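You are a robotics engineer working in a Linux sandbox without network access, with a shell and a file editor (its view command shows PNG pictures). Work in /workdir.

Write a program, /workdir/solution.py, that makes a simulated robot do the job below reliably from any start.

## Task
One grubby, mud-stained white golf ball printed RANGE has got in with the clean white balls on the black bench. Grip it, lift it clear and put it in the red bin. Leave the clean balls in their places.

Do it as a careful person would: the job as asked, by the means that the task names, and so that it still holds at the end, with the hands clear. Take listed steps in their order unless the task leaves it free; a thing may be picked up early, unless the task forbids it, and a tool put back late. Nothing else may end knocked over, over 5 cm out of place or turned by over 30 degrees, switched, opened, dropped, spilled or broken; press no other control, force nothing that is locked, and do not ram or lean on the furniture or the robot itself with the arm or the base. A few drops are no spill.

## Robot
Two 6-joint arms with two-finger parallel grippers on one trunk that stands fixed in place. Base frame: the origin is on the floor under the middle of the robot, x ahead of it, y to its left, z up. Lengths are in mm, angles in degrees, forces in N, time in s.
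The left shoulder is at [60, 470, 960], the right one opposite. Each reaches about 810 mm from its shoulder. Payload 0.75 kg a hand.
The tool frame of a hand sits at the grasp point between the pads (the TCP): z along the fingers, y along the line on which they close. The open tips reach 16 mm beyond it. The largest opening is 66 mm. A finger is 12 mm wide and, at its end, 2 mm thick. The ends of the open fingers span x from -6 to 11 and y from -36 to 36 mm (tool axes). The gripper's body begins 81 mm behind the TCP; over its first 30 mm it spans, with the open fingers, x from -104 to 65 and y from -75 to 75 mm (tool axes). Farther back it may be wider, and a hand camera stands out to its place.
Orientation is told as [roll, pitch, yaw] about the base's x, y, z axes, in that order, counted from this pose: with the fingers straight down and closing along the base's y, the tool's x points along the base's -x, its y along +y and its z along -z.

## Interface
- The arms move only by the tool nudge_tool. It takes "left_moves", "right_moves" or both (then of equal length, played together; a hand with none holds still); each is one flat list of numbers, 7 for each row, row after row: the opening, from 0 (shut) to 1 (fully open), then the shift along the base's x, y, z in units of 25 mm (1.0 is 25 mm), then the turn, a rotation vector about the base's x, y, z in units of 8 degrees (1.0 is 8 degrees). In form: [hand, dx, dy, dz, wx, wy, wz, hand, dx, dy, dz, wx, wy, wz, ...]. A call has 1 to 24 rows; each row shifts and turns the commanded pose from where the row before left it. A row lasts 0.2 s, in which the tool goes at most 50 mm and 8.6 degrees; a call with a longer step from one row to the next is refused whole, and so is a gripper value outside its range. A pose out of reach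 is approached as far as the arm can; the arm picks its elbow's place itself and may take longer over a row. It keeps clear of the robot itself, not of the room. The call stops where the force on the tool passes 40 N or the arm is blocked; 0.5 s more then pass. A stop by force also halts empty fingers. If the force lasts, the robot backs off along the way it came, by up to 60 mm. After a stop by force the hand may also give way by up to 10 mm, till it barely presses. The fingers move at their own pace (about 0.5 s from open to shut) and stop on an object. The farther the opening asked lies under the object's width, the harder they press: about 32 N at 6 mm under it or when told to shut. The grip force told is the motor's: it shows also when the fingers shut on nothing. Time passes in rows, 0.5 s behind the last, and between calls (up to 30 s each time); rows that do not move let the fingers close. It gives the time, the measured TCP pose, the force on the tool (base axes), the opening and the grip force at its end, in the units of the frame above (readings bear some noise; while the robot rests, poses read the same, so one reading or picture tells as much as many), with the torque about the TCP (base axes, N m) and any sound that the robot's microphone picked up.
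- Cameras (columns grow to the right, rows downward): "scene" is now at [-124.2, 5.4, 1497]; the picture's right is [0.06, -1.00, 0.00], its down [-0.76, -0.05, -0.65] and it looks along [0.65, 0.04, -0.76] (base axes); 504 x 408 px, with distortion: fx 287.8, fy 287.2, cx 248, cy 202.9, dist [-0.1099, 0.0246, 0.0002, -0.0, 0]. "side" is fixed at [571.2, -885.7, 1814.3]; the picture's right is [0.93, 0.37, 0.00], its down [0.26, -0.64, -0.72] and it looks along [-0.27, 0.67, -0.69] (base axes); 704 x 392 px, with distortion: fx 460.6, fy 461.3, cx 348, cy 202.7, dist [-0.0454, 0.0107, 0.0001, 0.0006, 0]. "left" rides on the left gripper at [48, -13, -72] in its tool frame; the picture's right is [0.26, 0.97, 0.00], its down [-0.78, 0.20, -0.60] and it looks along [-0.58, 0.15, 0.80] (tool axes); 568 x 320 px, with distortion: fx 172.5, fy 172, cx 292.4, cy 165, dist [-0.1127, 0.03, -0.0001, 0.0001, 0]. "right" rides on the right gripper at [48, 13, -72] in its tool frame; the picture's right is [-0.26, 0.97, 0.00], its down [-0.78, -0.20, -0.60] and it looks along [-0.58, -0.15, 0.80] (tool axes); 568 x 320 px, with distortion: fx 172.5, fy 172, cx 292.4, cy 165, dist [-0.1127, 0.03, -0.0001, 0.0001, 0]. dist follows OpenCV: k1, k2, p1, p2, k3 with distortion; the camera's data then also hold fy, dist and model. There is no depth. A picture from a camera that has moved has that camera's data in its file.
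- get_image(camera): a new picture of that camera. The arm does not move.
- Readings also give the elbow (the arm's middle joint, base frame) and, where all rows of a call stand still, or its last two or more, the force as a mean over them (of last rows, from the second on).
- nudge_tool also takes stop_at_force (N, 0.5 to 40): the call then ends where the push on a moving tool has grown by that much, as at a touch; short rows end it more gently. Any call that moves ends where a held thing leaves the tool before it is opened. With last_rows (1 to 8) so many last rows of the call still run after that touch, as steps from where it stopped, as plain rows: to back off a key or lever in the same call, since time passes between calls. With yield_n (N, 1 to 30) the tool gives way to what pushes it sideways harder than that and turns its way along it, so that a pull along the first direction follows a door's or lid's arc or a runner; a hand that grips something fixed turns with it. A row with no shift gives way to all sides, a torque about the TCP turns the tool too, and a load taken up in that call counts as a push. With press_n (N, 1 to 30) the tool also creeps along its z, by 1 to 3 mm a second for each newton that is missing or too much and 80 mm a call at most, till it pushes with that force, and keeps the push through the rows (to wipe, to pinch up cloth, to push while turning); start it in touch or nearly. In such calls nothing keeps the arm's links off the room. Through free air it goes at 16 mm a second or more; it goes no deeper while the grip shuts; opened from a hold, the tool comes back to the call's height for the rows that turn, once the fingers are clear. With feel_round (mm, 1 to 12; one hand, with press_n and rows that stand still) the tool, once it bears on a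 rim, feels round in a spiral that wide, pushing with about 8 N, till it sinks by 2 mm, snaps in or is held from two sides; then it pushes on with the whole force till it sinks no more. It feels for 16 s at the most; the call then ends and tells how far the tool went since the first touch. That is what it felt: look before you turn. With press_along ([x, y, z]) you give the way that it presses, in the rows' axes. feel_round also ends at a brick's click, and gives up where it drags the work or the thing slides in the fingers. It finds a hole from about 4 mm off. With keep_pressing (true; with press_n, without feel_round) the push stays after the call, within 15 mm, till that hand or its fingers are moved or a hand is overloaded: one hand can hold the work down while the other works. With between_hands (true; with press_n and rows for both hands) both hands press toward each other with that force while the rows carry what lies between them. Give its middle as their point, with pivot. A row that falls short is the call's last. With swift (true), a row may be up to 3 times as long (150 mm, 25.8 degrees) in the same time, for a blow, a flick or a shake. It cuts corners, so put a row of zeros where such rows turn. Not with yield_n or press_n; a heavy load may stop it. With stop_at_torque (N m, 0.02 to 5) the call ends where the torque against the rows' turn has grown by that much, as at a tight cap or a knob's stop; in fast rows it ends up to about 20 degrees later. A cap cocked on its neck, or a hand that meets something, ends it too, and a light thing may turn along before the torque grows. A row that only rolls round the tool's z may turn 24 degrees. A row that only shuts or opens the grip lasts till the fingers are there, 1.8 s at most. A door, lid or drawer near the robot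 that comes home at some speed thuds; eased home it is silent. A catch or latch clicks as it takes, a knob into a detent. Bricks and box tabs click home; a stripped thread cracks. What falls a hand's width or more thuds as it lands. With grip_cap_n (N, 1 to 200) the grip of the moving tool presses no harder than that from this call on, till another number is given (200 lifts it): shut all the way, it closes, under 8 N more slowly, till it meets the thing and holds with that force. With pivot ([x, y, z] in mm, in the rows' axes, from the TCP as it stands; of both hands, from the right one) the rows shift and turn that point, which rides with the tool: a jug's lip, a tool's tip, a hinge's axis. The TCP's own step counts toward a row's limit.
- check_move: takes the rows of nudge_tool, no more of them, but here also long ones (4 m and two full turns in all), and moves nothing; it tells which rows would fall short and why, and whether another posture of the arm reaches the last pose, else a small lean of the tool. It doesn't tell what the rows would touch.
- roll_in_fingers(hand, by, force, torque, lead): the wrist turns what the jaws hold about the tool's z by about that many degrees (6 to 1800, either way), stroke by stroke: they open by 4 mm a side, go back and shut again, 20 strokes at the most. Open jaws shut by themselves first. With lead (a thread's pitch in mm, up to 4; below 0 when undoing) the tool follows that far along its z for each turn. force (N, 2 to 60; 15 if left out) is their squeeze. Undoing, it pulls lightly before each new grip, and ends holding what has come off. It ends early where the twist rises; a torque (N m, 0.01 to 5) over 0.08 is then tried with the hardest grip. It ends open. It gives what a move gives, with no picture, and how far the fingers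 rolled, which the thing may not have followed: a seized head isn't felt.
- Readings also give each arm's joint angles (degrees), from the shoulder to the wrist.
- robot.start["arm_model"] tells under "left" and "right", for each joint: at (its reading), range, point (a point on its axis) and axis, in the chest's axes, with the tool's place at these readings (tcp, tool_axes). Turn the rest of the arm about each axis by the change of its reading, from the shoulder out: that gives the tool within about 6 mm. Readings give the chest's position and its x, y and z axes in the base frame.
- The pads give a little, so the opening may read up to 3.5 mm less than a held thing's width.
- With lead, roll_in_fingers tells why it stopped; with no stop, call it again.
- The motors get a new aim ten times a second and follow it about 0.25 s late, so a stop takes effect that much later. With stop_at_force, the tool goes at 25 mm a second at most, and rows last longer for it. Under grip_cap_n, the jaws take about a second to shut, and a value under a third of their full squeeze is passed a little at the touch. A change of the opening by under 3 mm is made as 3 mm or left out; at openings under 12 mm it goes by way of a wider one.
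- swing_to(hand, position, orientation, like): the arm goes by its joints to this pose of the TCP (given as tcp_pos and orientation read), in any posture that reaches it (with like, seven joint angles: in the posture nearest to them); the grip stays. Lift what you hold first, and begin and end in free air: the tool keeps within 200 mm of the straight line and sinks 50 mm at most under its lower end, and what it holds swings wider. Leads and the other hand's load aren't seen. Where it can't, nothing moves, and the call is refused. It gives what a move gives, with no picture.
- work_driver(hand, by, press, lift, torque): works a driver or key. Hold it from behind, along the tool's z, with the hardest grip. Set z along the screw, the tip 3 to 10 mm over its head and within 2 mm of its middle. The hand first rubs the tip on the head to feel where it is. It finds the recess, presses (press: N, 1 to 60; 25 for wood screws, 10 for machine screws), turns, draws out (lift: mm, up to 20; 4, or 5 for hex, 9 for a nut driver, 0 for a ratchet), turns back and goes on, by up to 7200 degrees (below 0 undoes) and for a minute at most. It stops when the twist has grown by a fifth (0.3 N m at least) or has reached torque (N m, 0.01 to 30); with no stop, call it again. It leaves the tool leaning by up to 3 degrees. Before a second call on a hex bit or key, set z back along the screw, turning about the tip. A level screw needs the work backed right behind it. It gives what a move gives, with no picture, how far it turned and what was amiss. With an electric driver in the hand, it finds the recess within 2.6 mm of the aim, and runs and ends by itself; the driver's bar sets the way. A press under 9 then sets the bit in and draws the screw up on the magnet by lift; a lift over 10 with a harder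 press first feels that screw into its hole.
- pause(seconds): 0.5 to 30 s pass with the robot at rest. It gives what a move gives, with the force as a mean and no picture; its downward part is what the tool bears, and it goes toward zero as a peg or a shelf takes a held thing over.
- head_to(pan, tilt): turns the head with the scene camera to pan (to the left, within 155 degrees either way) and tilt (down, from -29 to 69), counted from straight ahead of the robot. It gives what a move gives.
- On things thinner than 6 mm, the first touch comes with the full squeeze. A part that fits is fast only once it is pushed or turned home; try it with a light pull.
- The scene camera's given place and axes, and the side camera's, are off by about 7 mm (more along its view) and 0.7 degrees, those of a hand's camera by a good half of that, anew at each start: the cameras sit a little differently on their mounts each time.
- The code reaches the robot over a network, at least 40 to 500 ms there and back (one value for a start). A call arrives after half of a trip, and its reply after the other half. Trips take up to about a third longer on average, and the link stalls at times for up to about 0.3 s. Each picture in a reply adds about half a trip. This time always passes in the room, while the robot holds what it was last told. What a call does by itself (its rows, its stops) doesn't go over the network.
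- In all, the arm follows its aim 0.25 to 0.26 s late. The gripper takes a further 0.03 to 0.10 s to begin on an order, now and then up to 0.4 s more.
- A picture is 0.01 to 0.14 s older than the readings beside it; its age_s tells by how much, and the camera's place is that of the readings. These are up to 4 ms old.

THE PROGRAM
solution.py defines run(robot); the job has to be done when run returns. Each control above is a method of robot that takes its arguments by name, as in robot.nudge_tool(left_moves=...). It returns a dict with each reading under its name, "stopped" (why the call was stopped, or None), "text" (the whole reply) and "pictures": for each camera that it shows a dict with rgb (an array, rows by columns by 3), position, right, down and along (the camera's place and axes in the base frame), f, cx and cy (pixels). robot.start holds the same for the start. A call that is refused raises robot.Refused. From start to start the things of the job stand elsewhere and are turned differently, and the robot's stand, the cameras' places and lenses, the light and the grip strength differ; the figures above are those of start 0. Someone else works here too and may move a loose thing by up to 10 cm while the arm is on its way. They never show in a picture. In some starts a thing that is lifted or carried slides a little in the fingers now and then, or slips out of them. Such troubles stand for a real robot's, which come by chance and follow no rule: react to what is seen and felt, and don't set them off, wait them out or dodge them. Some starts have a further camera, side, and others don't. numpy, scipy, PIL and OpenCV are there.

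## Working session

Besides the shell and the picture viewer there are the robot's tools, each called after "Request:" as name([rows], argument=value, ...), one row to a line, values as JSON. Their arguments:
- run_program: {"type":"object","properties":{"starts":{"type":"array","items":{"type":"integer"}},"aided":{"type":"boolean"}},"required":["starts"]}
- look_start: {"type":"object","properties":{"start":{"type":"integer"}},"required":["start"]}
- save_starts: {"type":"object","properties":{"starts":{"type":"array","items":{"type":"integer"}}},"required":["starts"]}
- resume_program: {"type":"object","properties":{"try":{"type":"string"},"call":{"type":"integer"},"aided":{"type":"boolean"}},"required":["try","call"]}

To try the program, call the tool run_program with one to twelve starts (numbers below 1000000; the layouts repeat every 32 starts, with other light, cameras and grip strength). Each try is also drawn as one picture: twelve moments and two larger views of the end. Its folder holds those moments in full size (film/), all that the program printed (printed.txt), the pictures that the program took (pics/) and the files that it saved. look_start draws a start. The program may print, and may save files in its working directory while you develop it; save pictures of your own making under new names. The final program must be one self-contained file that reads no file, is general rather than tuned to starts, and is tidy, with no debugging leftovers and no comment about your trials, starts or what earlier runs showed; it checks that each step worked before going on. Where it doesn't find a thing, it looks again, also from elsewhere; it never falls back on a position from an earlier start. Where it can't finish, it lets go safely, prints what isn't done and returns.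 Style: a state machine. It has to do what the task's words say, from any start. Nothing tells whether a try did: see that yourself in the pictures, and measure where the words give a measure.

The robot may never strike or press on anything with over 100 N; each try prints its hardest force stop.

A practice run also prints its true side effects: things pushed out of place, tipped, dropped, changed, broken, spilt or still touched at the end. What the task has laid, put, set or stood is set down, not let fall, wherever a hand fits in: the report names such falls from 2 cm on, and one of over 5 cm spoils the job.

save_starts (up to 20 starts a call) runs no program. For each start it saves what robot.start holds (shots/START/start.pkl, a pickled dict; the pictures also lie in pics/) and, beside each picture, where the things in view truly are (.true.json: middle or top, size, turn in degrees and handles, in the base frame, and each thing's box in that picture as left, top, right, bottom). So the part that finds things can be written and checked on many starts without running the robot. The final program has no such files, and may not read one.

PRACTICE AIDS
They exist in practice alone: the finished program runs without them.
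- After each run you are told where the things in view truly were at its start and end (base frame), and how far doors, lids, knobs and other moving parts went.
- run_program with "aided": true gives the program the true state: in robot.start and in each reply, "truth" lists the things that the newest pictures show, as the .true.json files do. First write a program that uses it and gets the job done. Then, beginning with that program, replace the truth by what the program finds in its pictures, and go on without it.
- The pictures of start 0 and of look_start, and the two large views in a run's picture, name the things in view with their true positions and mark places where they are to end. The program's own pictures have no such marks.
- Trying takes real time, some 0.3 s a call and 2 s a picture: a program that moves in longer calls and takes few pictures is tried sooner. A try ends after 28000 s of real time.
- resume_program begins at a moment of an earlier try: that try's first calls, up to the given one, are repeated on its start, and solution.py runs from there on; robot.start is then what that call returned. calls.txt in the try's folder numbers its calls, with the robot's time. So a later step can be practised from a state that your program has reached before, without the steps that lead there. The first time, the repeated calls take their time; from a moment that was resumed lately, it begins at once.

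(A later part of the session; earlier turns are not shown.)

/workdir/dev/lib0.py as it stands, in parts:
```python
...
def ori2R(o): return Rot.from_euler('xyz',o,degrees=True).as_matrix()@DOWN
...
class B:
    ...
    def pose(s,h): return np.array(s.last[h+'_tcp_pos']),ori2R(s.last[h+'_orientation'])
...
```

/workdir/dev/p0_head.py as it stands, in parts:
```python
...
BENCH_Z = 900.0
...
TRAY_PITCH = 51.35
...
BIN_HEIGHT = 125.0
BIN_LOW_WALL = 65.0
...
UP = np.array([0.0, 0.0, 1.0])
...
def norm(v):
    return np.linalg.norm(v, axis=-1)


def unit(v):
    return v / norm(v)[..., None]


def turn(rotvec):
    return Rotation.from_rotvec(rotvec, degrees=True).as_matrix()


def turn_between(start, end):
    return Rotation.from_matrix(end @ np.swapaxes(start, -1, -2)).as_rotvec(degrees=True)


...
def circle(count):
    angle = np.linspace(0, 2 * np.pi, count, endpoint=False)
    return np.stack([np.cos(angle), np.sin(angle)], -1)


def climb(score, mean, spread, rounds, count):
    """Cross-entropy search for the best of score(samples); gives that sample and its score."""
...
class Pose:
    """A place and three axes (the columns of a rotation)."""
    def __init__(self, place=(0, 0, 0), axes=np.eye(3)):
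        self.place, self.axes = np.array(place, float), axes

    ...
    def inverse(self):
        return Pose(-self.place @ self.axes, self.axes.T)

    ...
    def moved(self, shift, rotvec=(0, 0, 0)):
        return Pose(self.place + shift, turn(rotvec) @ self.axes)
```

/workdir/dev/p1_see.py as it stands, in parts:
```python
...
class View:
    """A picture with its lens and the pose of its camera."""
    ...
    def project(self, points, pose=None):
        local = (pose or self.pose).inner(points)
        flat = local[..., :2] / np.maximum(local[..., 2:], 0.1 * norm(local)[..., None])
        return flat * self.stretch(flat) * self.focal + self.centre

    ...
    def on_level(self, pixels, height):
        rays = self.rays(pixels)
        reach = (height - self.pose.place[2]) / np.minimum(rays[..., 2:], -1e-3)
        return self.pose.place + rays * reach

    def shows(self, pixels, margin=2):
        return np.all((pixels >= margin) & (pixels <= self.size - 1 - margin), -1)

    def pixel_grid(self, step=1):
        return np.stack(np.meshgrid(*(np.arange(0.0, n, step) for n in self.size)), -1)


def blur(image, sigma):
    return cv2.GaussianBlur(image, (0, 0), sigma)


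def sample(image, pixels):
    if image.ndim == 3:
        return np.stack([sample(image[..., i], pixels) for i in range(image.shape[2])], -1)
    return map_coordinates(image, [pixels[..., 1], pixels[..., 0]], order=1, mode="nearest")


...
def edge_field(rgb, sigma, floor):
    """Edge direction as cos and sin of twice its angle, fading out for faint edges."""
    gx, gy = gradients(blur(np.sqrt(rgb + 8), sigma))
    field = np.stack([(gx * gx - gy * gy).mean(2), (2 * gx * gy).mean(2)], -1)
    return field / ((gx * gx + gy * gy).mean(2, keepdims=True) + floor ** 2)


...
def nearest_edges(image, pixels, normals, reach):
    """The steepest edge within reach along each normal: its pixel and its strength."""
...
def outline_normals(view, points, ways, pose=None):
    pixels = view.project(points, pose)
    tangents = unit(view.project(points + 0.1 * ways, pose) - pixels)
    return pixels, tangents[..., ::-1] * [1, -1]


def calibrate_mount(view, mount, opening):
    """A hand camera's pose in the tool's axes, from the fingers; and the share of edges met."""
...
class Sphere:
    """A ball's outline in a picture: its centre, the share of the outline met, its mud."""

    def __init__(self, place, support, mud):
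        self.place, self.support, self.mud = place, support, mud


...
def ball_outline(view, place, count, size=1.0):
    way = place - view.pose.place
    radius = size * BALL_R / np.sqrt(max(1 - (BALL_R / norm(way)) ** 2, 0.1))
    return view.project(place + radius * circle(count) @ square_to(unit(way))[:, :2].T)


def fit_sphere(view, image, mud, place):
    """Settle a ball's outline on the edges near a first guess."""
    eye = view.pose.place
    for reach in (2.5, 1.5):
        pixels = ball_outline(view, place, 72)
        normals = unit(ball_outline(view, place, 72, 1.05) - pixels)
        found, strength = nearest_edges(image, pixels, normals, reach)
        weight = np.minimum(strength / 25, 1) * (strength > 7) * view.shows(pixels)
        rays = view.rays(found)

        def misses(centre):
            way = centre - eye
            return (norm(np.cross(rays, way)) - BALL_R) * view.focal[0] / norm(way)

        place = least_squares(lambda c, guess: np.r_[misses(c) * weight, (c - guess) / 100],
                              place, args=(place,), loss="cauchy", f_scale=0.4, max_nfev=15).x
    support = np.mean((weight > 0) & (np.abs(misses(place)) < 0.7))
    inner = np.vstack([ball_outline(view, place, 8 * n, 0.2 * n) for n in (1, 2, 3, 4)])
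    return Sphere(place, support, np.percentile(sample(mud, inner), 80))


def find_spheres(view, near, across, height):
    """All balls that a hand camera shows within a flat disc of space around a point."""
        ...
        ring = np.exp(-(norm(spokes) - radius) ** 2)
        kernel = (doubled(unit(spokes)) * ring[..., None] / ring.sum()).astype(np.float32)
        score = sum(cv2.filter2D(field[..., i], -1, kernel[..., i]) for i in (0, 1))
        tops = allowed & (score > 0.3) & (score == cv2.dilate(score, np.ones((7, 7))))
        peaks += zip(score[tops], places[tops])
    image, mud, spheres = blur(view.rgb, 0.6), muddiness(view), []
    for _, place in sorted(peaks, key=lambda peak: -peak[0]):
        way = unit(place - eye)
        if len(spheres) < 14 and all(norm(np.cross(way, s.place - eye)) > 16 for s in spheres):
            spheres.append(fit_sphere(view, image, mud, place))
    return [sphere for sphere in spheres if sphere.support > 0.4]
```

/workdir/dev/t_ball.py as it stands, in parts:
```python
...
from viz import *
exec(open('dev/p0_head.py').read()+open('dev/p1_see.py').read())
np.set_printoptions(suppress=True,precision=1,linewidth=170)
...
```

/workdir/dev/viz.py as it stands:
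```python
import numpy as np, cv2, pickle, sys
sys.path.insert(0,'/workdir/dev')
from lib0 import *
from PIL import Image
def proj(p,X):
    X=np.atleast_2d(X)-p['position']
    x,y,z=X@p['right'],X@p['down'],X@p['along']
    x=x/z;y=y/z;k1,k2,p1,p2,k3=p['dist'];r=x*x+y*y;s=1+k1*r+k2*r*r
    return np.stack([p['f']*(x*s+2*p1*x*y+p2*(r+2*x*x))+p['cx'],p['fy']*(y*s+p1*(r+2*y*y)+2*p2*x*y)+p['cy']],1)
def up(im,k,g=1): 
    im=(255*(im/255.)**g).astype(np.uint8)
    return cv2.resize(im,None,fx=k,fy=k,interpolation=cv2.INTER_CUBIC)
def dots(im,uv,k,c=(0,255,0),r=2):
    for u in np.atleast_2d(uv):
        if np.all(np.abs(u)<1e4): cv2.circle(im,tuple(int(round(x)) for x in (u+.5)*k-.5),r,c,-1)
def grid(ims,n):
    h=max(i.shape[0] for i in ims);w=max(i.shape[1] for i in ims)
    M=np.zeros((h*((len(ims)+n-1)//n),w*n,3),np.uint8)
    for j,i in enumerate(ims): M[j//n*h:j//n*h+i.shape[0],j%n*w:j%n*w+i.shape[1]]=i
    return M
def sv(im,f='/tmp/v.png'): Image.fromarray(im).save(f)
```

View /tmp/v.png

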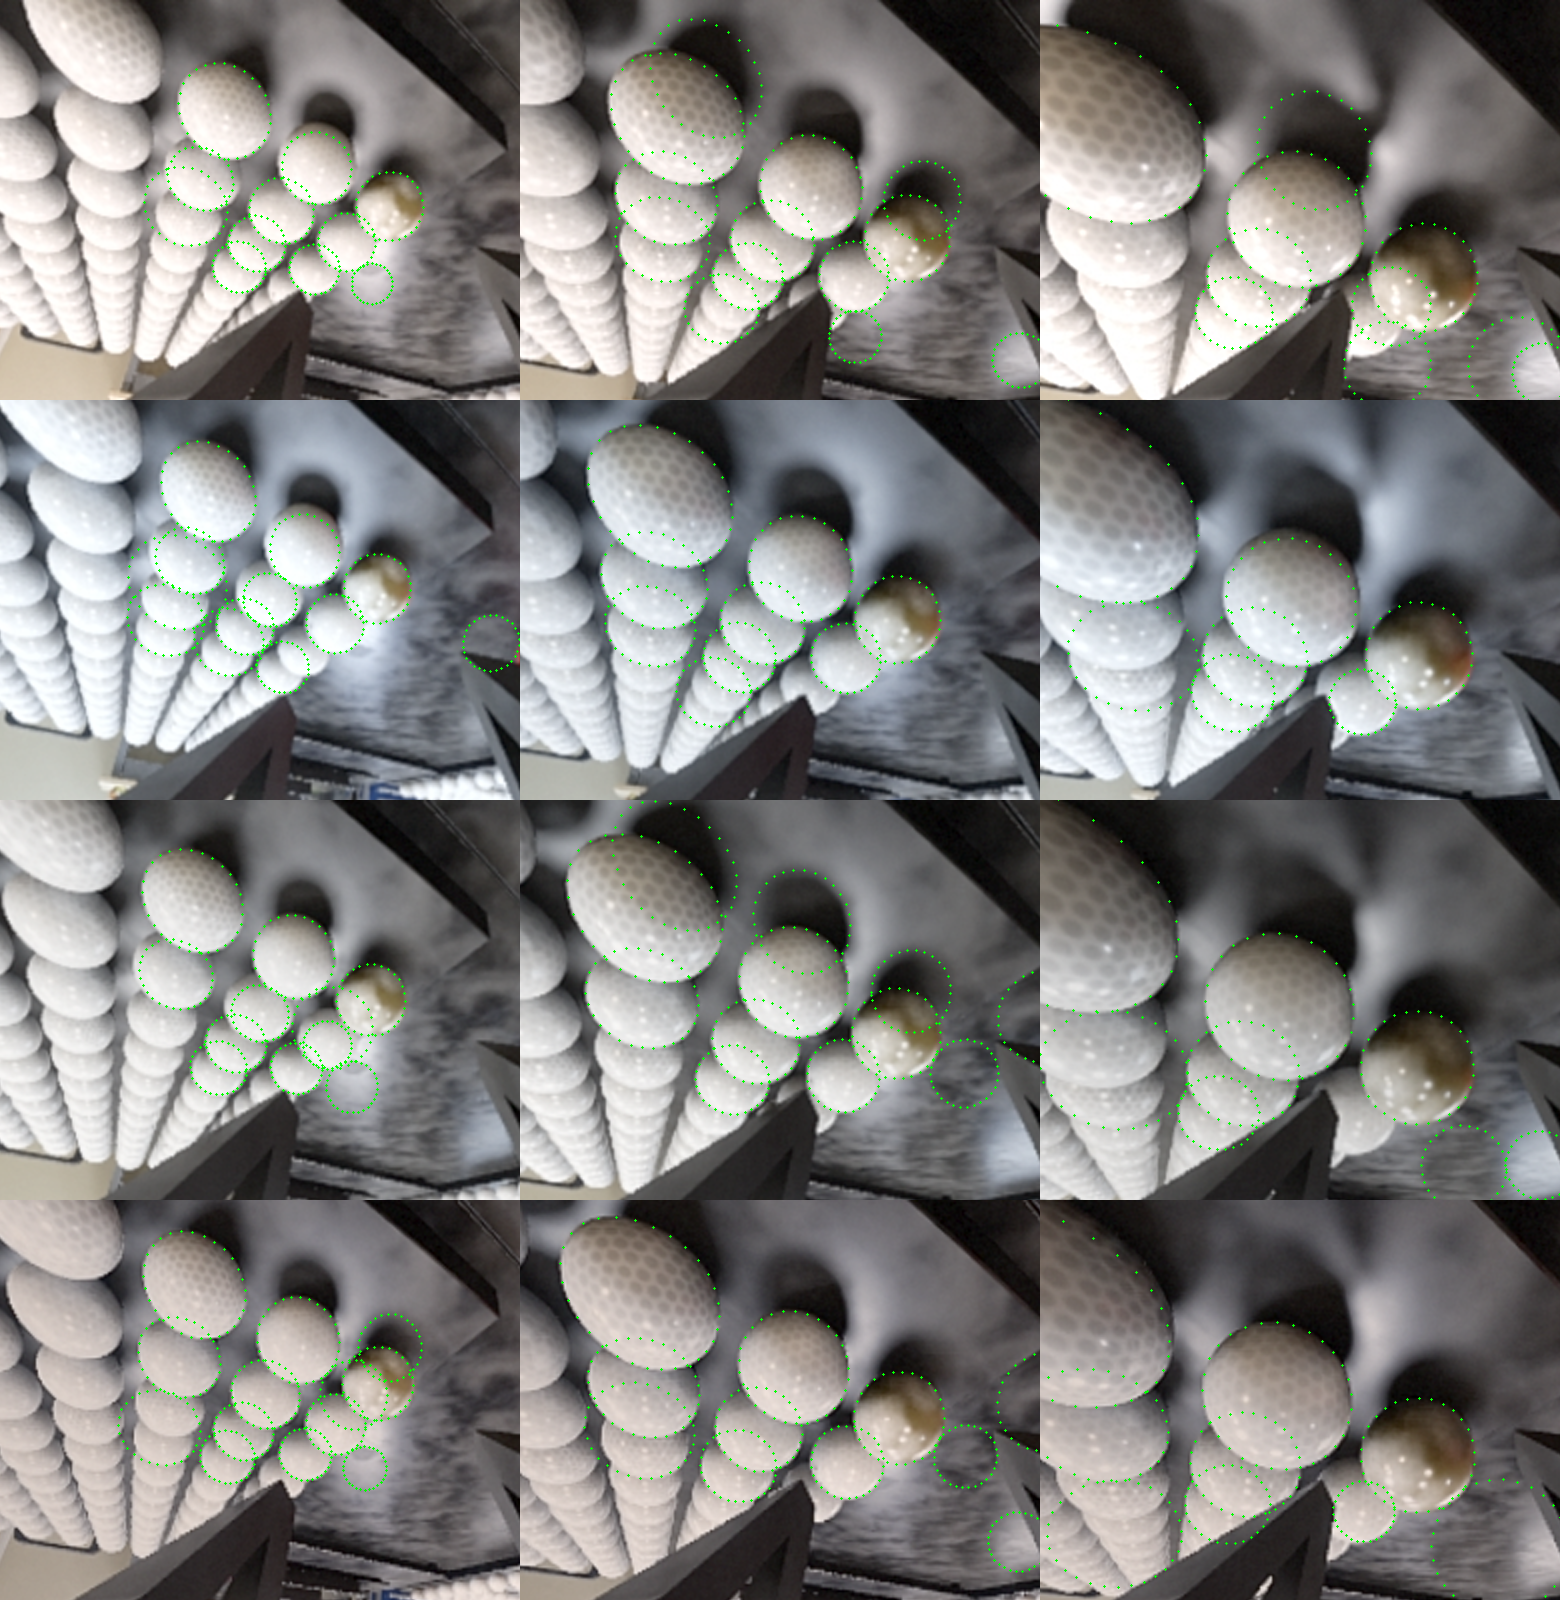

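```bash
cd /workdir; python3 - <<'E'
s=open('dev/p1_see.py').read()
s=s.replace('''    def __init__(self, place, support, mud):
        self.place, self.support, self.mud = place, support, mud
''','''    def __init__(self, place, support, mud, light):
        self.place, self.support, self.mud, self.light = place, support, mud, light
''').replace('its centre, the share of the outline met, its mud.','its centre, the share of the outline met, its colour.')
s=s.replace('''    return Sphere(place, support, np.percentile(sample(mud, inner), 80))''','''    return Sphere(place, support, np.percentile(sample(mud, inner), 80),
                  np.percentile(sample(image, inner).mean(1), 25))''')
s=s.replace('''        if len(spheres) < 14 and all(norm(np.cross(way, s.place - eye)) > 16 for s in spheres):
            spheres.append(fit_sphere(view, image, mud, place))
    return [sphere for sphere in spheres if sphere.support > 0.4]
''','''        if all(norm(np.cross(way, s.place - eye)) > 16 and norm(s.place - place) > 40
               for s in spheres):
            spheres.append(fit_sphere(view, image, mud, place))
        if len(spheres) == 14:
            break
    return [sphere for sphere in spheres if sphere.support > 0.4]


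def fit_tray(view, spheres):
    """The tray's grid through the balls seen: its pose and the cells they take, or None."""
    if len(spheres) < 4:
        return None
    places = np.array([sphere.place for sphere in spheres])
    rays = unit(places - view.pose.place)

    def cells_of(grid):
        return np.round(grid.inner(places) / TRAY_PITCH) * [1, 1, 0]

    def misses(grid, cells):
        off = grid.outer(cells * TRAY_PITCH) - places
        return off - 0.85 * rays * np.sum(off * rays, 1, keepdims=True)  # depth is less sure

    def settle(grid):
        for limit in (8, 4, 2.5):
            cells = cells_of(grid)
            used = norm(misses(grid, cells)) < limit
            change = least_squares(
                lambda c: np.r_[misses(grid.moved(c[:3], c[3:]), cells)[used].ravel(), c / 10],
                np.zeros(6), loss="soft_l1", f_scale=0.6, max_nfev=6).x
            grid = grid.moved(change[:3], change[3:])
        return grid, cells[norm(misses(grid, cells)) < 2]

    ways = [(a, b - a) for i, a in enumerate(places) for b in places[i + 1:]
            if abs(norm(b - a) - TRAY_PITCH) < 6]
    fits = [settle(Pose(a, turn(UP * np.degrees(np.arctan2(way[1], way[0])))))
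            for a, way in ways[:5]]
    fits = [(grid, cells) for grid, cells in fits
            if len(cells) >= 4 and np.ptp(cells[:, :2], axis=0).min() > 0 and grid.axes[2, 2] > 0.98]
    return max(fits, key=lambda fit: len(fit[1]), default=None)
''')
open('dev/p1_see.py','w').write(s)
E
cat > dev/p2_bin.py <<'E'
# --------------------------------------------------------------------------- seeing the bin

BIN_RIM = np.array([74.0, 116.5, 125.0])      # corners of its outline, in its own axes
BIN_FOOT = np.array([70.0, 112.5, 0.0])
BIN_POST = 7.0


def bin_pose(x, y, yaw):
    return Pose([x, y, BENCH_Z], turn(UP * yaw))


def bin_edges():
    """Points along the bin's edges and the way that each edge runs."""
    low = BIN_FOOT + (BIN_RIM - BIN_FOOT) * BIN_LOW_WALL / BIN_HEIGHT - [BIN_POST, 0, 0]
    front, mirror = np.array([1, -1, 1]), np.array([-1, 1, 1])
    sides = [(BIN_FOOT, BIN_FOOT * front), (BIN_RIM, BIN_RIM * front), (BIN_FOOT, BIN_RIM),
             (BIN_FOOT * front, BIN_RIM * front), (low * front, (BIN_RIM - [BIN_POST, 0, 0]) * front)]
    edges = sides + [(a * mirror, b * mirror) for a, b in sides]
    edges += [(a, a * mirror) for a in (BIN_FOOT, BIN_FOOT * front, BIN_RIM, low * front)]
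    share = np.linspace(0.08, 0.92, 18)[:, None]
    return (np.concatenate([a + (b - a) * share for a, b in edges]),
            np.concatenate([unit(b - a) + 0 * share for a, b in edges]))


def hits_bin(eye, rays):
    """Which rays (in the bin's axes) meet it, rather than pass by or through its open parts."""
    slope = (BIN_RIM - BIN_FOOT) / BIN_HEIGHT
    faces = np.array([[0, 0, 1], [0, -1, -slope[1]], [0, 1, -slope[1]],
                      [1, 0, -slope[0]], [-1, 0, -slope[0]], [0, 0, -1]])
    limits = np.array([BIN_RIM[2], BIN_FOOT[1], BIN_FOOT[1], BIN_FOOT[0], BIN_FOOT[0], 0])
    rate = faces @ rays.T + 1e-9
    reach = (limits - faces @ eye)[:, None] / rate
    enter, leave = np.where(rate < 0, reach, 0).max(0), np.where(rate > 0, reach, 1e9).min(0)

    def is_open(distance):
        x, y, z = (eye + rays * distance[:, None]).T
        top = (z > BIN_RIM[2] - 0.01) & (np.abs(x) < BIN_RIM[0] - 3)
        front = (-y - slope[1] * z > BIN_FOOT[1] - 0.01) & (z > BIN_LOW_WALL)
        return top | (front & (np.abs(x) < BIN_RIM[0] - BIN_POST))

    return (enter < leave) & ~(is_open(enter) & is_open(leave))


def red_region(view):
    """The pixels of the bin's red with what they enclose, and a smooth measure of redness."""
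    red, green, blue = np.moveaxis(blur(view.rgb, 0.7), 2, 0)
    redness = red - np.maximum(green, blue) - np.maximum(green - blue, 0)
    mask = ((redness > 0.3 * (red + 20)) & (red > 45)).astype(np.uint8)
    outlines = cv2.findContours(mask, cv2.RETR_EXTERNAL, cv2.CHAIN_APPROX_SIMPLE)[0]
    mask = np.zeros_like(mask)
    cv2.drawContours(mask, [c for c in outlines if cv2.contourArea(c) > 40], -1, 1, -1)
    inside = cv2.erode(mask, np.ones((5, 5))) > 0
    return mask, np.where(inside, np.maximum(redness, 70), redness)


def bin_outline(view, hidden, redness, pose, reach):
    """Match the outline of a bin at a pose to red edges: model points, pixels, normals, count."""
    points, ways = bin_edges()
    camera = pose.inverse() @ view.pose
    pixels, normals = outline_normals(view, points, ways, camera)
    seen = view.shows(pixels, 5) & (camera.inner(points)[:, 2] > 20)
    points, pixels, normals = points[seen], pixels[seen], normals[seen]
    step = normals * np.maximum(1.5, 4 * view.focal[0] / camera.inner(points)[:, 2:])
    before, after = (hits_bin(camera.place, view.rays(pixels + s * step, camera)) for s in (-1, 1))
    normals = np.where(before[:, None], normals, -normals)
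    found, strength = nearest_edges(redness, pixels, normals, reach)
    falls = sample(redness, found - normals) > sample(redness, found + normals)
    due = (before != after) & (sample(hidden, pixels) == 0)
    used = due & falls & (strength > 10) & (sample(hidden, found) == 0)
    return points[used], found[used], normals[used], due.sum()


def settle_bin(view, hidden, pose_for, spread, start=None):
    """Fit pose_for(change) to the bin's outline: the change and the share of outline met."""
    redness = red_region(view)[1]
    change = np.zeros(len(spread)) if start is None else start
    for reach in (6, 4, 2.5):
        points, found, normals, due = bin_outline(view, hidden, redness, pose_for(change), reach)

        def misses(c):
            return np.sum((view.project(pose_for(c).outer(points)) - found) * normals, 1)

        change = least_squares(lambda c: np.r_[misses(c), np.tile(c / spread, 16) / 2], change,
                               loss="soft_l1", x_scale=spread).x
    return change, np.sum(np.abs(misses(change)) < 1.5) / max(due, 35)


def overlap_scorer(view, hidden, near, radius, step):
    """A function that tells how well a bin's pose covers the red around a point."""
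    pixels = view.pixel_grid(step).reshape(-1, 2)
    rays = view.rays(pixels)
    used = (sample(hidden, pixels) == 0) & (norm(np.cross(rays, near - view.pose.place)) < radius)
    rays, red = rays[used], sample(red_region(view)[0], pixels[used]) > 0

    def overlap(pose):
        hit = hits_bin(pose.inner(view.pose.place), rays @ pose.axes)
        return np.sum(hit & red) / max(np.sum(hit | red), 1)

    return overlap


def find_bin(view, hidden):
    """The bin's pose from a picture of the whole bench, or None."""
    _, _, stats, middles = cv2.connectedComponentsWithStats(red_region(view)[0])
    places = view.on_level(middles[1:], BENCH_Z + BIN_HEIGHT / 2)
    areas = stats[1:, cv2.CC_STAT_AREA] * (norm(places[:, :2]) < 1100)
    if not np.any(areas > 300):
        return None
    near = places[areas.argmax()]
    overlap = overlap_scorer(view, hidden, near, 220, 3)

    def score(samples):
        return np.array([overlap(bin_pose(*s)) for s in samples])

    guesses = [climb(score, [*near[:2], yaw], [25, 25, 20], 4, 50) for yaw in range(0, 360, 60)]
    rough, cover = max((climb(score, guess, [6, 6, 4], 4, 40)
                        for guess, _ in sorted(guesses, key=lambda g: -g[1])[:3]), key=lambda g: g[1])

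    def pose_for(change):
        return bin_pose(*rough).moved(change[:3], UP * change[3])

    change, met = settle_bin(view, hidden, pose_for, np.array([30.0, 30.0, 2.0, 10.0]))
    find_bin.dbg = (round(cover, 2), round(met, 2), round(change[2], 1))
    return pose_for(change) if cover > 0.7 and met > 0.5 else None


def refine_bin(view, hidden, rough, tcp):
    """From a hand camera: the bin's pose and how far the hand is turned from its reading."""
    def pose_for(change):
        back = turn(-change[3:])
        return Pose(tcp + back @ (rough.place + change[:3] - tcp), back @ rough.axes)

    spread = np.array([14.0, 12.0, 5.0, 3.0, 3.0, 3.0])
    overlap = overlap_scorer(view, hidden, rough.outer(UP * 60), 230, 6)
    start, _ = climb(lambda samples: np.array([overlap(pose_for(s)) for s in samples])
                     - 0.002 * np.sum((samples / spread) ** 2, 1), np.zeros(6), spread, 6, 80)
    change, met = settle_bin(view, hidden, pose_for, spread, start)
    refine_bin.dbg = (round(overlap(pose_for(change)), 2), round(met, 2))
    if met < 0.6 or overlap(pose_for(change)) < 0.6 or np.max(np.abs(change / spread)) > 3.5:
        return None
    return rough.moved(change[:3]), change[3:]


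# --------------------------------------------------------------------------- the robot's shape

def finger_points(opening, sign):
    """Points on a finger's surface, in the tool's axes."""
    points = []
    for z in (16, 11, 6, 0, -7, -15, -25, -37, -50, -65, -78):
        low = np.interp(-z, [-16, 50, 60], [-3, -26, -20])
        high = np.interp(-z, [-16, 30, 48, 60], [8, 17, 29, 20])
        inner = np.interp(-z, [-16, 55], [0, 7])
        outer = np.interp(-z, [-16, 40], [2.5, 27])
        points += [[x, sign * (opening / 2 + y), z] for x, y in
                   ((low, inner), (high, inner), (low, outer), (high, outer), ((low + high) / 2, outer))]
    return np.array(points)


def hand_spheres(side, opening):
    """Spheres (x, y, z, radius) that make up a hand, in the tool's axes."""
    fingers = np.vstack([finger_points(opening, sign) for sign in (-1, 1)])
    rail = [[x, y, z, 5] for x in (-14, 14) for y in np.linspace(-71, 71, 11) for z in (-86, -99)]
    cameras = [[54, 15 if side == "right" else -15, -85, 14], [28, 0, -97, 12],
               [-70, 0, -128, 24], [-95, 0, -118, 26]]
    wrist = [[-15, 0, -122, 32], [-12, 0, -145, 32], [-10, 0, -170, 34], [-5, 0, -200, 38]]
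    return np.vstack([np.c_[fingers, np.zeros(len(fingers))], rail, cameras, wrist])


def hidden_by_fingers(view, tool, opening, ball):
    """The pixels of a hand camera that its fingers and the ball in them cover."""
    mask = np.zeros(view.rgb.shape[:2], np.uint8)
    outlines = [] if ball is None else [ball_outline(view, tool.outer(ball), 24, 1.1)]
    for sign in (-1, 1):
        pixels = view.project(tool.outer(finger_points(opening, sign)))
        outlines += [pixels[i:i + 10] for i in range(0, len(pixels) - 5, 5)]
    for outline in outlines:
        hull = cv2.convexHull(np.clip(outline, -3000, 3000).astype(np.int32))
        cv2.fillConvexPoly(mask, hull, 1)
    return cv2.dilate(mask, np.ones((13, 13)))


def hidden_by_spheres(view, spheres):
    mask = np.zeros(view.rgb.shape[:2], np.uint8)
    depths = view.pose.inner(spheres[:, :3])[:, 2]
    for pixel, depth, radius in zip(view.project(spheres[:, :3]), depths, spheres[:, 3]):
        if depth > 60 and view.shows(pixel, -100):
            size = int(view.focal[0] * (radius + 18) / depth) + 1
            cv2.circle(mask, (int(pixel[0]), int(pixel[1])), size, 1, -1)
    return mask


E
cat > dev/t_bin.py <<'E'
import sys,json,time; sys.path.insert(0,'/workdir/dev')
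from viz import *
exec(''.join(open('dev/'+f).read() for f in('p0_head.py','p1_see.py','p2_bin.py')))
np.set_printoptions(suppress=True,precision=1,linewidth=170,legacy='1.25')
ims=[];D=[]
for s in (1,3,4,5,6,8,10,13,15,16,18):
  L=pickle.load(open(f'runs/005_start{s}/log.pkl','rb'));ball=np.array(L[0][1]['truth'][0]['centre']);bt=L[0][1]['truth'][1];B=bin_pose(*bt['centre'][:2],bt['yaw'])
  for tag,r in L:
    if 'right_tcp_pos' in r: last=r
    if tag=='s0:scene':
        v=View(r['pictures']['scene']);t0=time.time();b=find_bin(v,np.zeros(v.rgb.shape[:2],np.uint8))
        print(s,'scene',b.place-B.place,turn_between(B.axes,b.axes)[2].round(1),find_bin.dbg,round(time.time()-t0,1))
    if ':' in tag and tag[:3] in('ap1','bin'):
        h=tag.split(':')[1]
        v=View(r['pictures'][h]);T=Pose(last[h+'_tcp_pos'],ori2R(last[h+'_orientation']))
        m,met=calibrate_mount(v,T.inverse()@v.pose,last[h+'_width']);v.pose=T@m;t1=time.time()
        if tag[0]=='a':
            g,c=fit_tray(v,find_spheres(v,ball,130,35));yaw=np.round(turn_between(np.eye(3),g.axes)[2]/90)*90;w=turn_between(g.axes,turn(UP*yaw))
            P=g.outer(c*TRAY_PITCH);P=P[norm(P-ball).argmin()]
            print('  tray ',T.place+turn(w)@(P-T.place)-ball,w,w@T.axes,len(c))
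        else:
            hid=hidden_by_fingers(v,T,last[h+'_width'],np.array([2,0,6.]));o=refine_bin(v,hid,b,T.place)
            print('  ',h,*((o[0].place-B.place,o[1],o[1]@T.axes) if o else ()),refine_bin.dbg,round(met,2),round(time.time()-t1,1))
            if o:
                v.pose=T.moved(0,o[1])@m; q=bin_outline(v,hid,red_region(v)[1],o[0],3)
                im=up((r['pictures'][h]['rgb']+hid[...,None]*np.array([0,0,50])).clip(0,255),1.4,.8);dots(im,v.project(o[0].outer(q[0])),1.4,r=1)
                if s==18: ims.append(im)
                D.append((dict(r['pictures'][h],position=v.pose.place,right=v.pose.axes[:,0],down=v.pose.axes[:,1],along=v.pose.axes[:,2]),hid,o[0].place,o[0].axes))
sv(grid(ims,2));pickle.dump(D,open('/tmp/bins.pkl','wb'))
E
python3 dev/t_bin.py
```

```text
1 scene [-2.1  9.6  0.3] 0.6 (0.98, 0.92, 0.3) 0.4
  tray  [ 1.1 -0.4  1.8] [-1.   1.1 -1.3] [0.3 1.7 0.9] 6
   right [-3.1 10.9  0.5] [-1.2  0.3 -0.5] [0.7 1.1 0.4] (0.99, 1.0) 0.98 0.1
   right [-6.1  5.1  2.7] [-1.1  0.2 -0.9] [-0.   1.3  0.7] (0.96, 1.0) 0.85 0.2
   right [-7.3  2.6  2.9] [-0.9  1.4 -1.2] [1.2 1.1 1.3] (0.98, 0.78) 0.97 0.1
   left [-2.8  3.4 -0.4] [ 4.  -2.6 -0.5] [-4.5  0.4  1.7] (0.87, 0.8) 0.96 0.1
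   left [1.7 3.6 0.8] [ 3.7 -2.9 -1.4] [-2.7 -2.8  2.8] (0.98, 0.85) 0.9 0.2
   left [-2.8  4.3  1.1] [ 4.3 -3.  -0.7] [-3.2  3.5  2.4] (0.96, 0.72) 0.85 0.2
3 scene [-14.4   5.2  -1.7] 0.2 (0.95, 0.9, -1.7) 0.4
  tray  [-0.9  3.6  5. ] [-3.   2.6  0.5] [-0.8  3.8 -1. ] 5
   right [-10.6   8.8  -0.2] [-3.7  1.5  0.7] [ 0.9  3.9 -1. ] (0.97, 1.0) 0.96 0.1
   right [-5.8  6.9  3.6] [-3.9  0.8  0.6] [-1.4  3.5 -1.2] (0.96, 0.88) 0.9 0.2
   right [-13.1   6.9   2.8] [-3.7  2.3  1.2] [ 3.1  3.  -1.4] (0.99, 0.9) 0.97 0.2
   left [-1.3 -6.3  0.6] [ 2.4 -1.  -5.9] [-0.9  0.8  6.3] (0.97, 0.96) 0.83 0.2
   left [ 0.1 -4.   2.8] [ 3.1 -1.9 -6.4] [-1.3 -0.5  7.2] (0.98, 0.68) 0.96 0.2
   left [ 0.9 -0.1 -0.1] [ 5.1 -2.5 -5. ] [-1.4  3.6  6.5] (0.97, 0.79) 0.92 0.2
4 scene [ 2.8  5.5 -1.4] 2.2 (0.98, 0.83, -1.4) 0.6
  tray  [ 1.   6.5 -7.2] [ 4.3  2.6 -0.8] [-3.5 -1.6  3.4] 6
   right [ 0.3 20.6 -0.1] [3.1 2.2 2.2] [-3.7 -1.9 -1.3] (0.7, 0.99) 0.83 0.1
   right [-7.8  8.  -4. ] [2.9 3.9 3. ] [-3.2 -4.6 -1.3] (0.97, 0.99) 0.83 0.2
   right [-5.   8.2 -4.9] [3.7 4.6 1.5] [-5.2  3.1  0.5] (0.95, 0.96) 0.99 0.2
   left [ 6.4  2.2 -0.7] [-2.   0.2  2.7] [ 0.9 -1.2 -3. ] (0.97, 0.92) 0.97 0.2
   left [ 4.6  2.2 -2.9] [-2.2 -0.2  1. ] [ 1.9 -0.4 -1.5] (0.97, 0.7) 0.78 0.2
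   left [ 1.8  3.5 -2.1] [-1.1  0.7  2.9] [-0.  -0.3 -3.1] (0.99, 0.76) 0.97 0.2
5 scene [-6.3  0.4 -0.5] 0.2 (0.99, 0.9, -0.5) 0.5Traceback (most recent call last):
  File "/workdir/dev/t_bin.py", line 18, in <module>
    g,c=fit_tray(v,find_spheres(v,ball,130,35));yaw=np.round(turn_between(np.eye(3),g.axes)[2]/90)*90;w=turn_between(g.axes,turn(UP*yaw))
    ^^^
TypeError: cannot unpack non-iterable NoneType object
```

View /tmp/v.png

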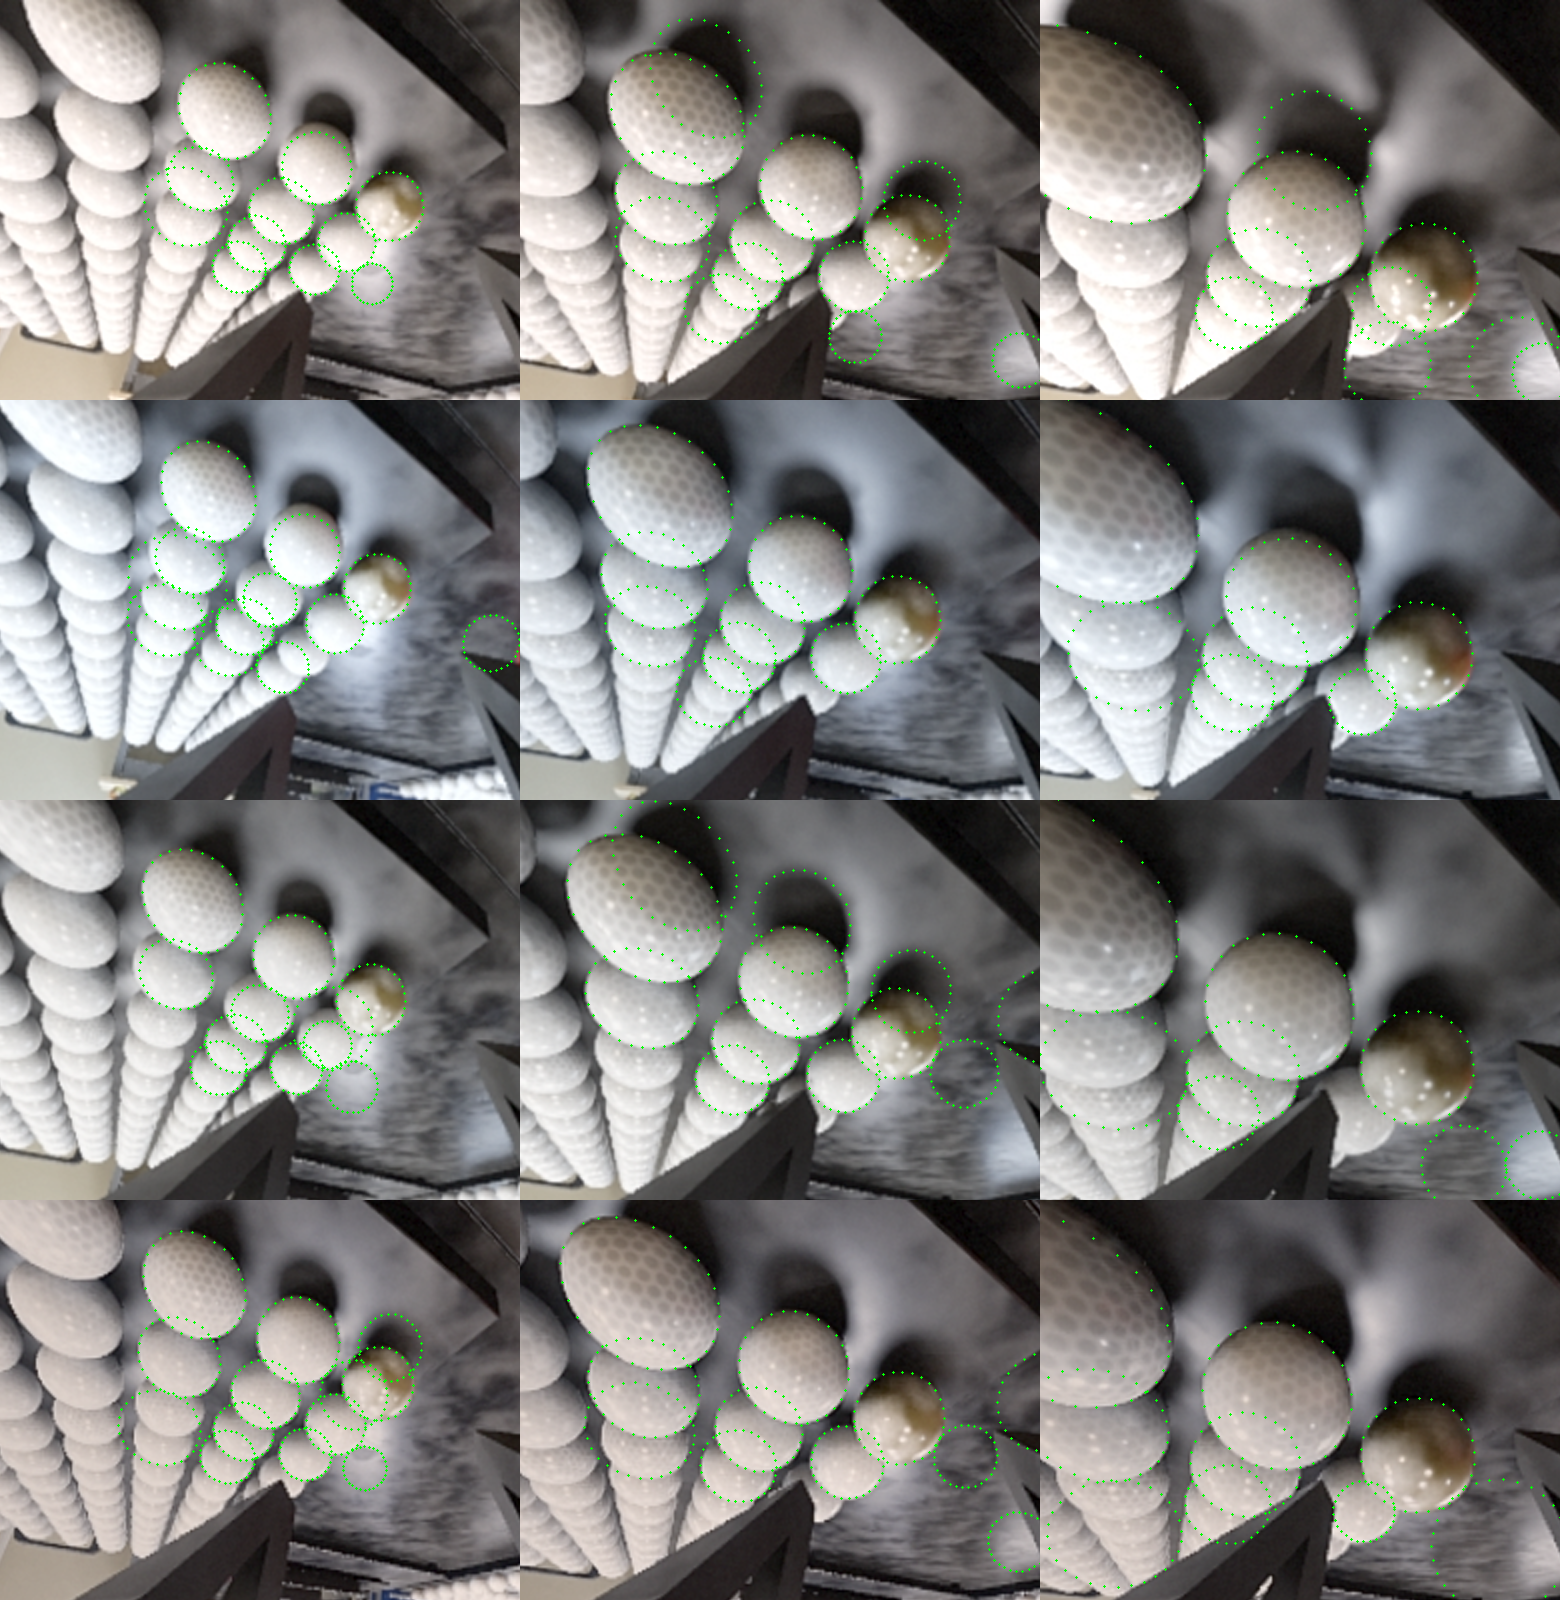

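```bash
cd /workdir; cat > dev/t_tray.py <<'E'
import sys,json,time; sys.path.insert(0,'/workdir/dev')
from viz import *
exec(''.join(open('dev/'+f).read() for f in('p0_head.py','p1_see.py','p2_bin.py')))
np.set_printoptions(suppress=True,precision=1,linewidth=170,legacy='1.25')
for s in (1,5,13):
  L=pickle.load(open(f'runs/005_start{s}/log.pkl','rb'));ball=np.array(L[0][1]['truth'][0]['centre'])
  for tag,r in L:
    if 'right_tcp_pos' in r: last=r
    if tag=='ap150:right':
        h='right';v=View(r['pictures'][h]);T=Pose(last[h+'_tcp_pos'],ori2R(last[h+'_orientation']))
        m,met=calibrate_mount(v,T.inverse()@v.pose,last[h+'_width']);v.pose=T@m
        print(s)
        for x in find_spheres(v,ball,130,35): print('  ',x.place-ball,round(x.support,2),round(x.light))
E
python3 dev/t_tray.py; sed -i "s/tag\[:3\] in('ap1','bin')/tag[:3]=='bin'/" dev/t_bin.py; python3 dev/t_bin.py > /tmp/o.txt; cat > dev/t_shape.py <<'E'
import sys,json,time; sys.path.insert(0,'/workdir/dev')
from viz import *
exec(''.join(open('dev/'+f).read() for f in('p0_head.py','p1_see.py','p2_bin.py')))
np.set_printoptions(suppress=True,precision=2,linewidth=170,legacy='1.25')
D=[[View(p),h,Pose(a,b)] for p,h,a,b in pickle.load(open('/tmp/bins.pkl','rb'))]
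for d in D: d.append(red_region(d[0])[1])
def setp(x):
    global BIN_RIM,BIN_FOOT,BIN_POST,BIN_LOW_WALL
    BIN_RIM=np.array([x[0],x[1],125.]);BIN_FOOT=np.array([x[2],x[3],0]);BIN_POST=x[4];BIN_LOW_WALL=x[5]
x=np.array([74,116.5,70,112.5,7,65.])
for it in range(6):
    setp(x);P0=bin_edges()[0];dP=[]
    for i in range(6): setp(x+np.eye(6)[i]);dP.append(bin_edges()[0]-P0)
    setp(x);A=[];b=[];allr=[]
    for d in D:
        v,h,B,red=d;P,F,N,_=bin_outline(v,h,red,B,4);idx=norm(P[:,None]-P0).argmin(1)
        f=lambda c,Q=P:np.sum((v.project(B.moved(c[:3],c[3:]).outer(Q))-F)*N,1)
        r=least_squares(lambda c:np.r_[f(c),c*.1],np.zeros(6),loss='soft_l1',f_scale=.5);d[2]=B.moved(r.x[:3],r.x[3:])
        e=f(r.x);w=1/np.sqrt(1+(e/.7)**2);Jp=np.array([(f(r.x+np.eye(6)[i]*.01)-e)*100 for i in range(6)]).T*w[:,None];Js=np.array([f(r.x,P+dp[idx])-e for dp in dP]).T*w[:,None]
        Q=np.eye(len(e))-Jp@np.linalg.pinv(Jp);A.append(Q@Js);b.append(Q@(e*w));allr+=list(zip(idx//18,e*norm(d[2].outer(P)-v.pose.place)/172))
    x=x-np.linalg.lstsq(np.vstack(A),np.concatenate(b))[0];a=np.array(allr);print(x,np.median(np.abs(a[:,1])))
print([ (k,round(np.median(a[a[:,0]==k,1]),1),round(np.std(a[a[:,0]==k,1]),1)) for k in range(14)])
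E
python3 dev/t_shape.py
```

```text
1
   [ 20.3 -41.8 -10.9] 0.6 183
   [  5.4 -99.6   1.8] 0.89 151
   [ 56.3 -46.6   3.3] 0.68 183
   [54.7  5.1  4.1] 0.68 188
   [3.1 4.1 3. ] 0.74 91
   [103.  -46.6   6.5] 0.76 186
   [ 90.  -98.7 -17.5] 0.49 182
   [  51.8 -100.5   32.5] 0.43 196
   [107.5   6.4   5.4] 0.71 181
   [130.2  82.6 -19.1] 0.54 176
   [-15.3 116.8 -33.3] 0.4 39
   [-93.7  66.4  14.4] 0.42 25
5
   [ 17.2 -47.3 -22. ] 0.61 187
   [   1.4 -105.5   -5.6] 0.9 161
   [ 96.4 -41.2 -38.1] 0.51 212
   [ 0.6 -1.4 -9. ] 0.82 95
   [50.3 -2.  -8.7] 0.74 195
   [  78.9 -103.8  -24.2] 0.53 190
   [110.2 -13.8   8.5] 0.49 203
   [  19.  -103.3   38.6] 0.47 191
   [ 69.  -66.1  29.6] 0.5 176
   [-16.   98.4  -9.3] 0.43 62
   [113.3  21.2  24.6] 0.46 75
13
   [   9.  -101.2   -6.8] 0.68 144
   [ 18.  -42.6 -13.3] 0.61 166
   [ 52.8 -49.3   1.6] 0.65 171
   [55.3  3.1  0.7] 0.65 169
   [-48.4 -60.5  21.7] 0.44 57
   [ 4.4  4.  -0.8] 0.69 84
   [130.1 -55.   11.7] 0.61 192
   [  88.4 -102.9  -23. ] 0.46 164
   [102.6  51.8   5.6] 0.46 145
   [-12.9 105.9 -29.4] 0.43 26
   [117.6  24.8  37. ] 0.49 62
   [104.1   0.9   3.1] 0.65 165
[ 73.39 116.27  69.67 111.74   7.44  66.07] 0.46872072124857717
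[ 73.17 116.07  69.57 111.4    7.79  66.67] 0.4528948768226573
[ 73.11 115.97  69.56 111.22   8.28  67.13] 0.4526336625904762
[ 73.18 115.84  69.74 111.23   8.97  67.8 ] 0.465786280601279
[ 73.21 115.77  70.01 111.39   9.67  68.26] 0.46797021602284405
[ 73.25 115.58  70.07 111.45  10.26  68.59] 0.4605589535264722
[(0, 0.1, 1.6), (1, -0.0, 0.9), (2, -0.1, 1.0), (3, -0.3, 1.8), (4, -0.1, 1.0), (5, -0.0, 1.5), (6, -0.0, 1.3), (7, 0.1, 1.3), (8, 0.0, 1.3), (9, -0.1, 1.1), (10, -0.4, 1.2), (11, 0.5, 1.9), (12, 0.0, 0.5), (13, -0.2, 1.3)]
```

```bash
cd /workdir; cat > /tmp/c.py <<'E'
import sys,json,time; sys.path.insert(0,'/workdir/dev')
from viz import *
exec(''.join(open('dev/'+f).read() for f in('p0_head.py','p1_see.py','p2_bin.py')))
ims=[]
for s in (1,5):
  L=pickle.load(open(f'runs/005_start{s}/log.pkl','rb'));ball=np.array(L[0][1]['truth'][0]['centre'])
  for tag,r in L:
    if 'right_tcp_pos' in r: last=r
    if tag=='ap150:right':
        h='right';v=View(r['pictures'][h]);T=Pose(last[h+'_tcp_pos'],ori2R(last[h+'_orientation']))
        m,met=calibrate_mount(v,T.inverse()@v.pose,last[h+'_width']);v.pose=T@m
        im=up(r['pictures'][h]['rgb'],5)
        for x in find_spheres(v,ball,130,35): dots(im,ball_outline(v,x.place,30),5,r=1)
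        e=up(np.dstack([norm(edge_field(v.rgb,.9,.1))*255]*3),5)
        ims+=[im[100:800,800:1600],e[100:800,800:1600]]
sv(grid(ims,2))
E
python3 /tmp/c.py
```

```text
(no output)
```

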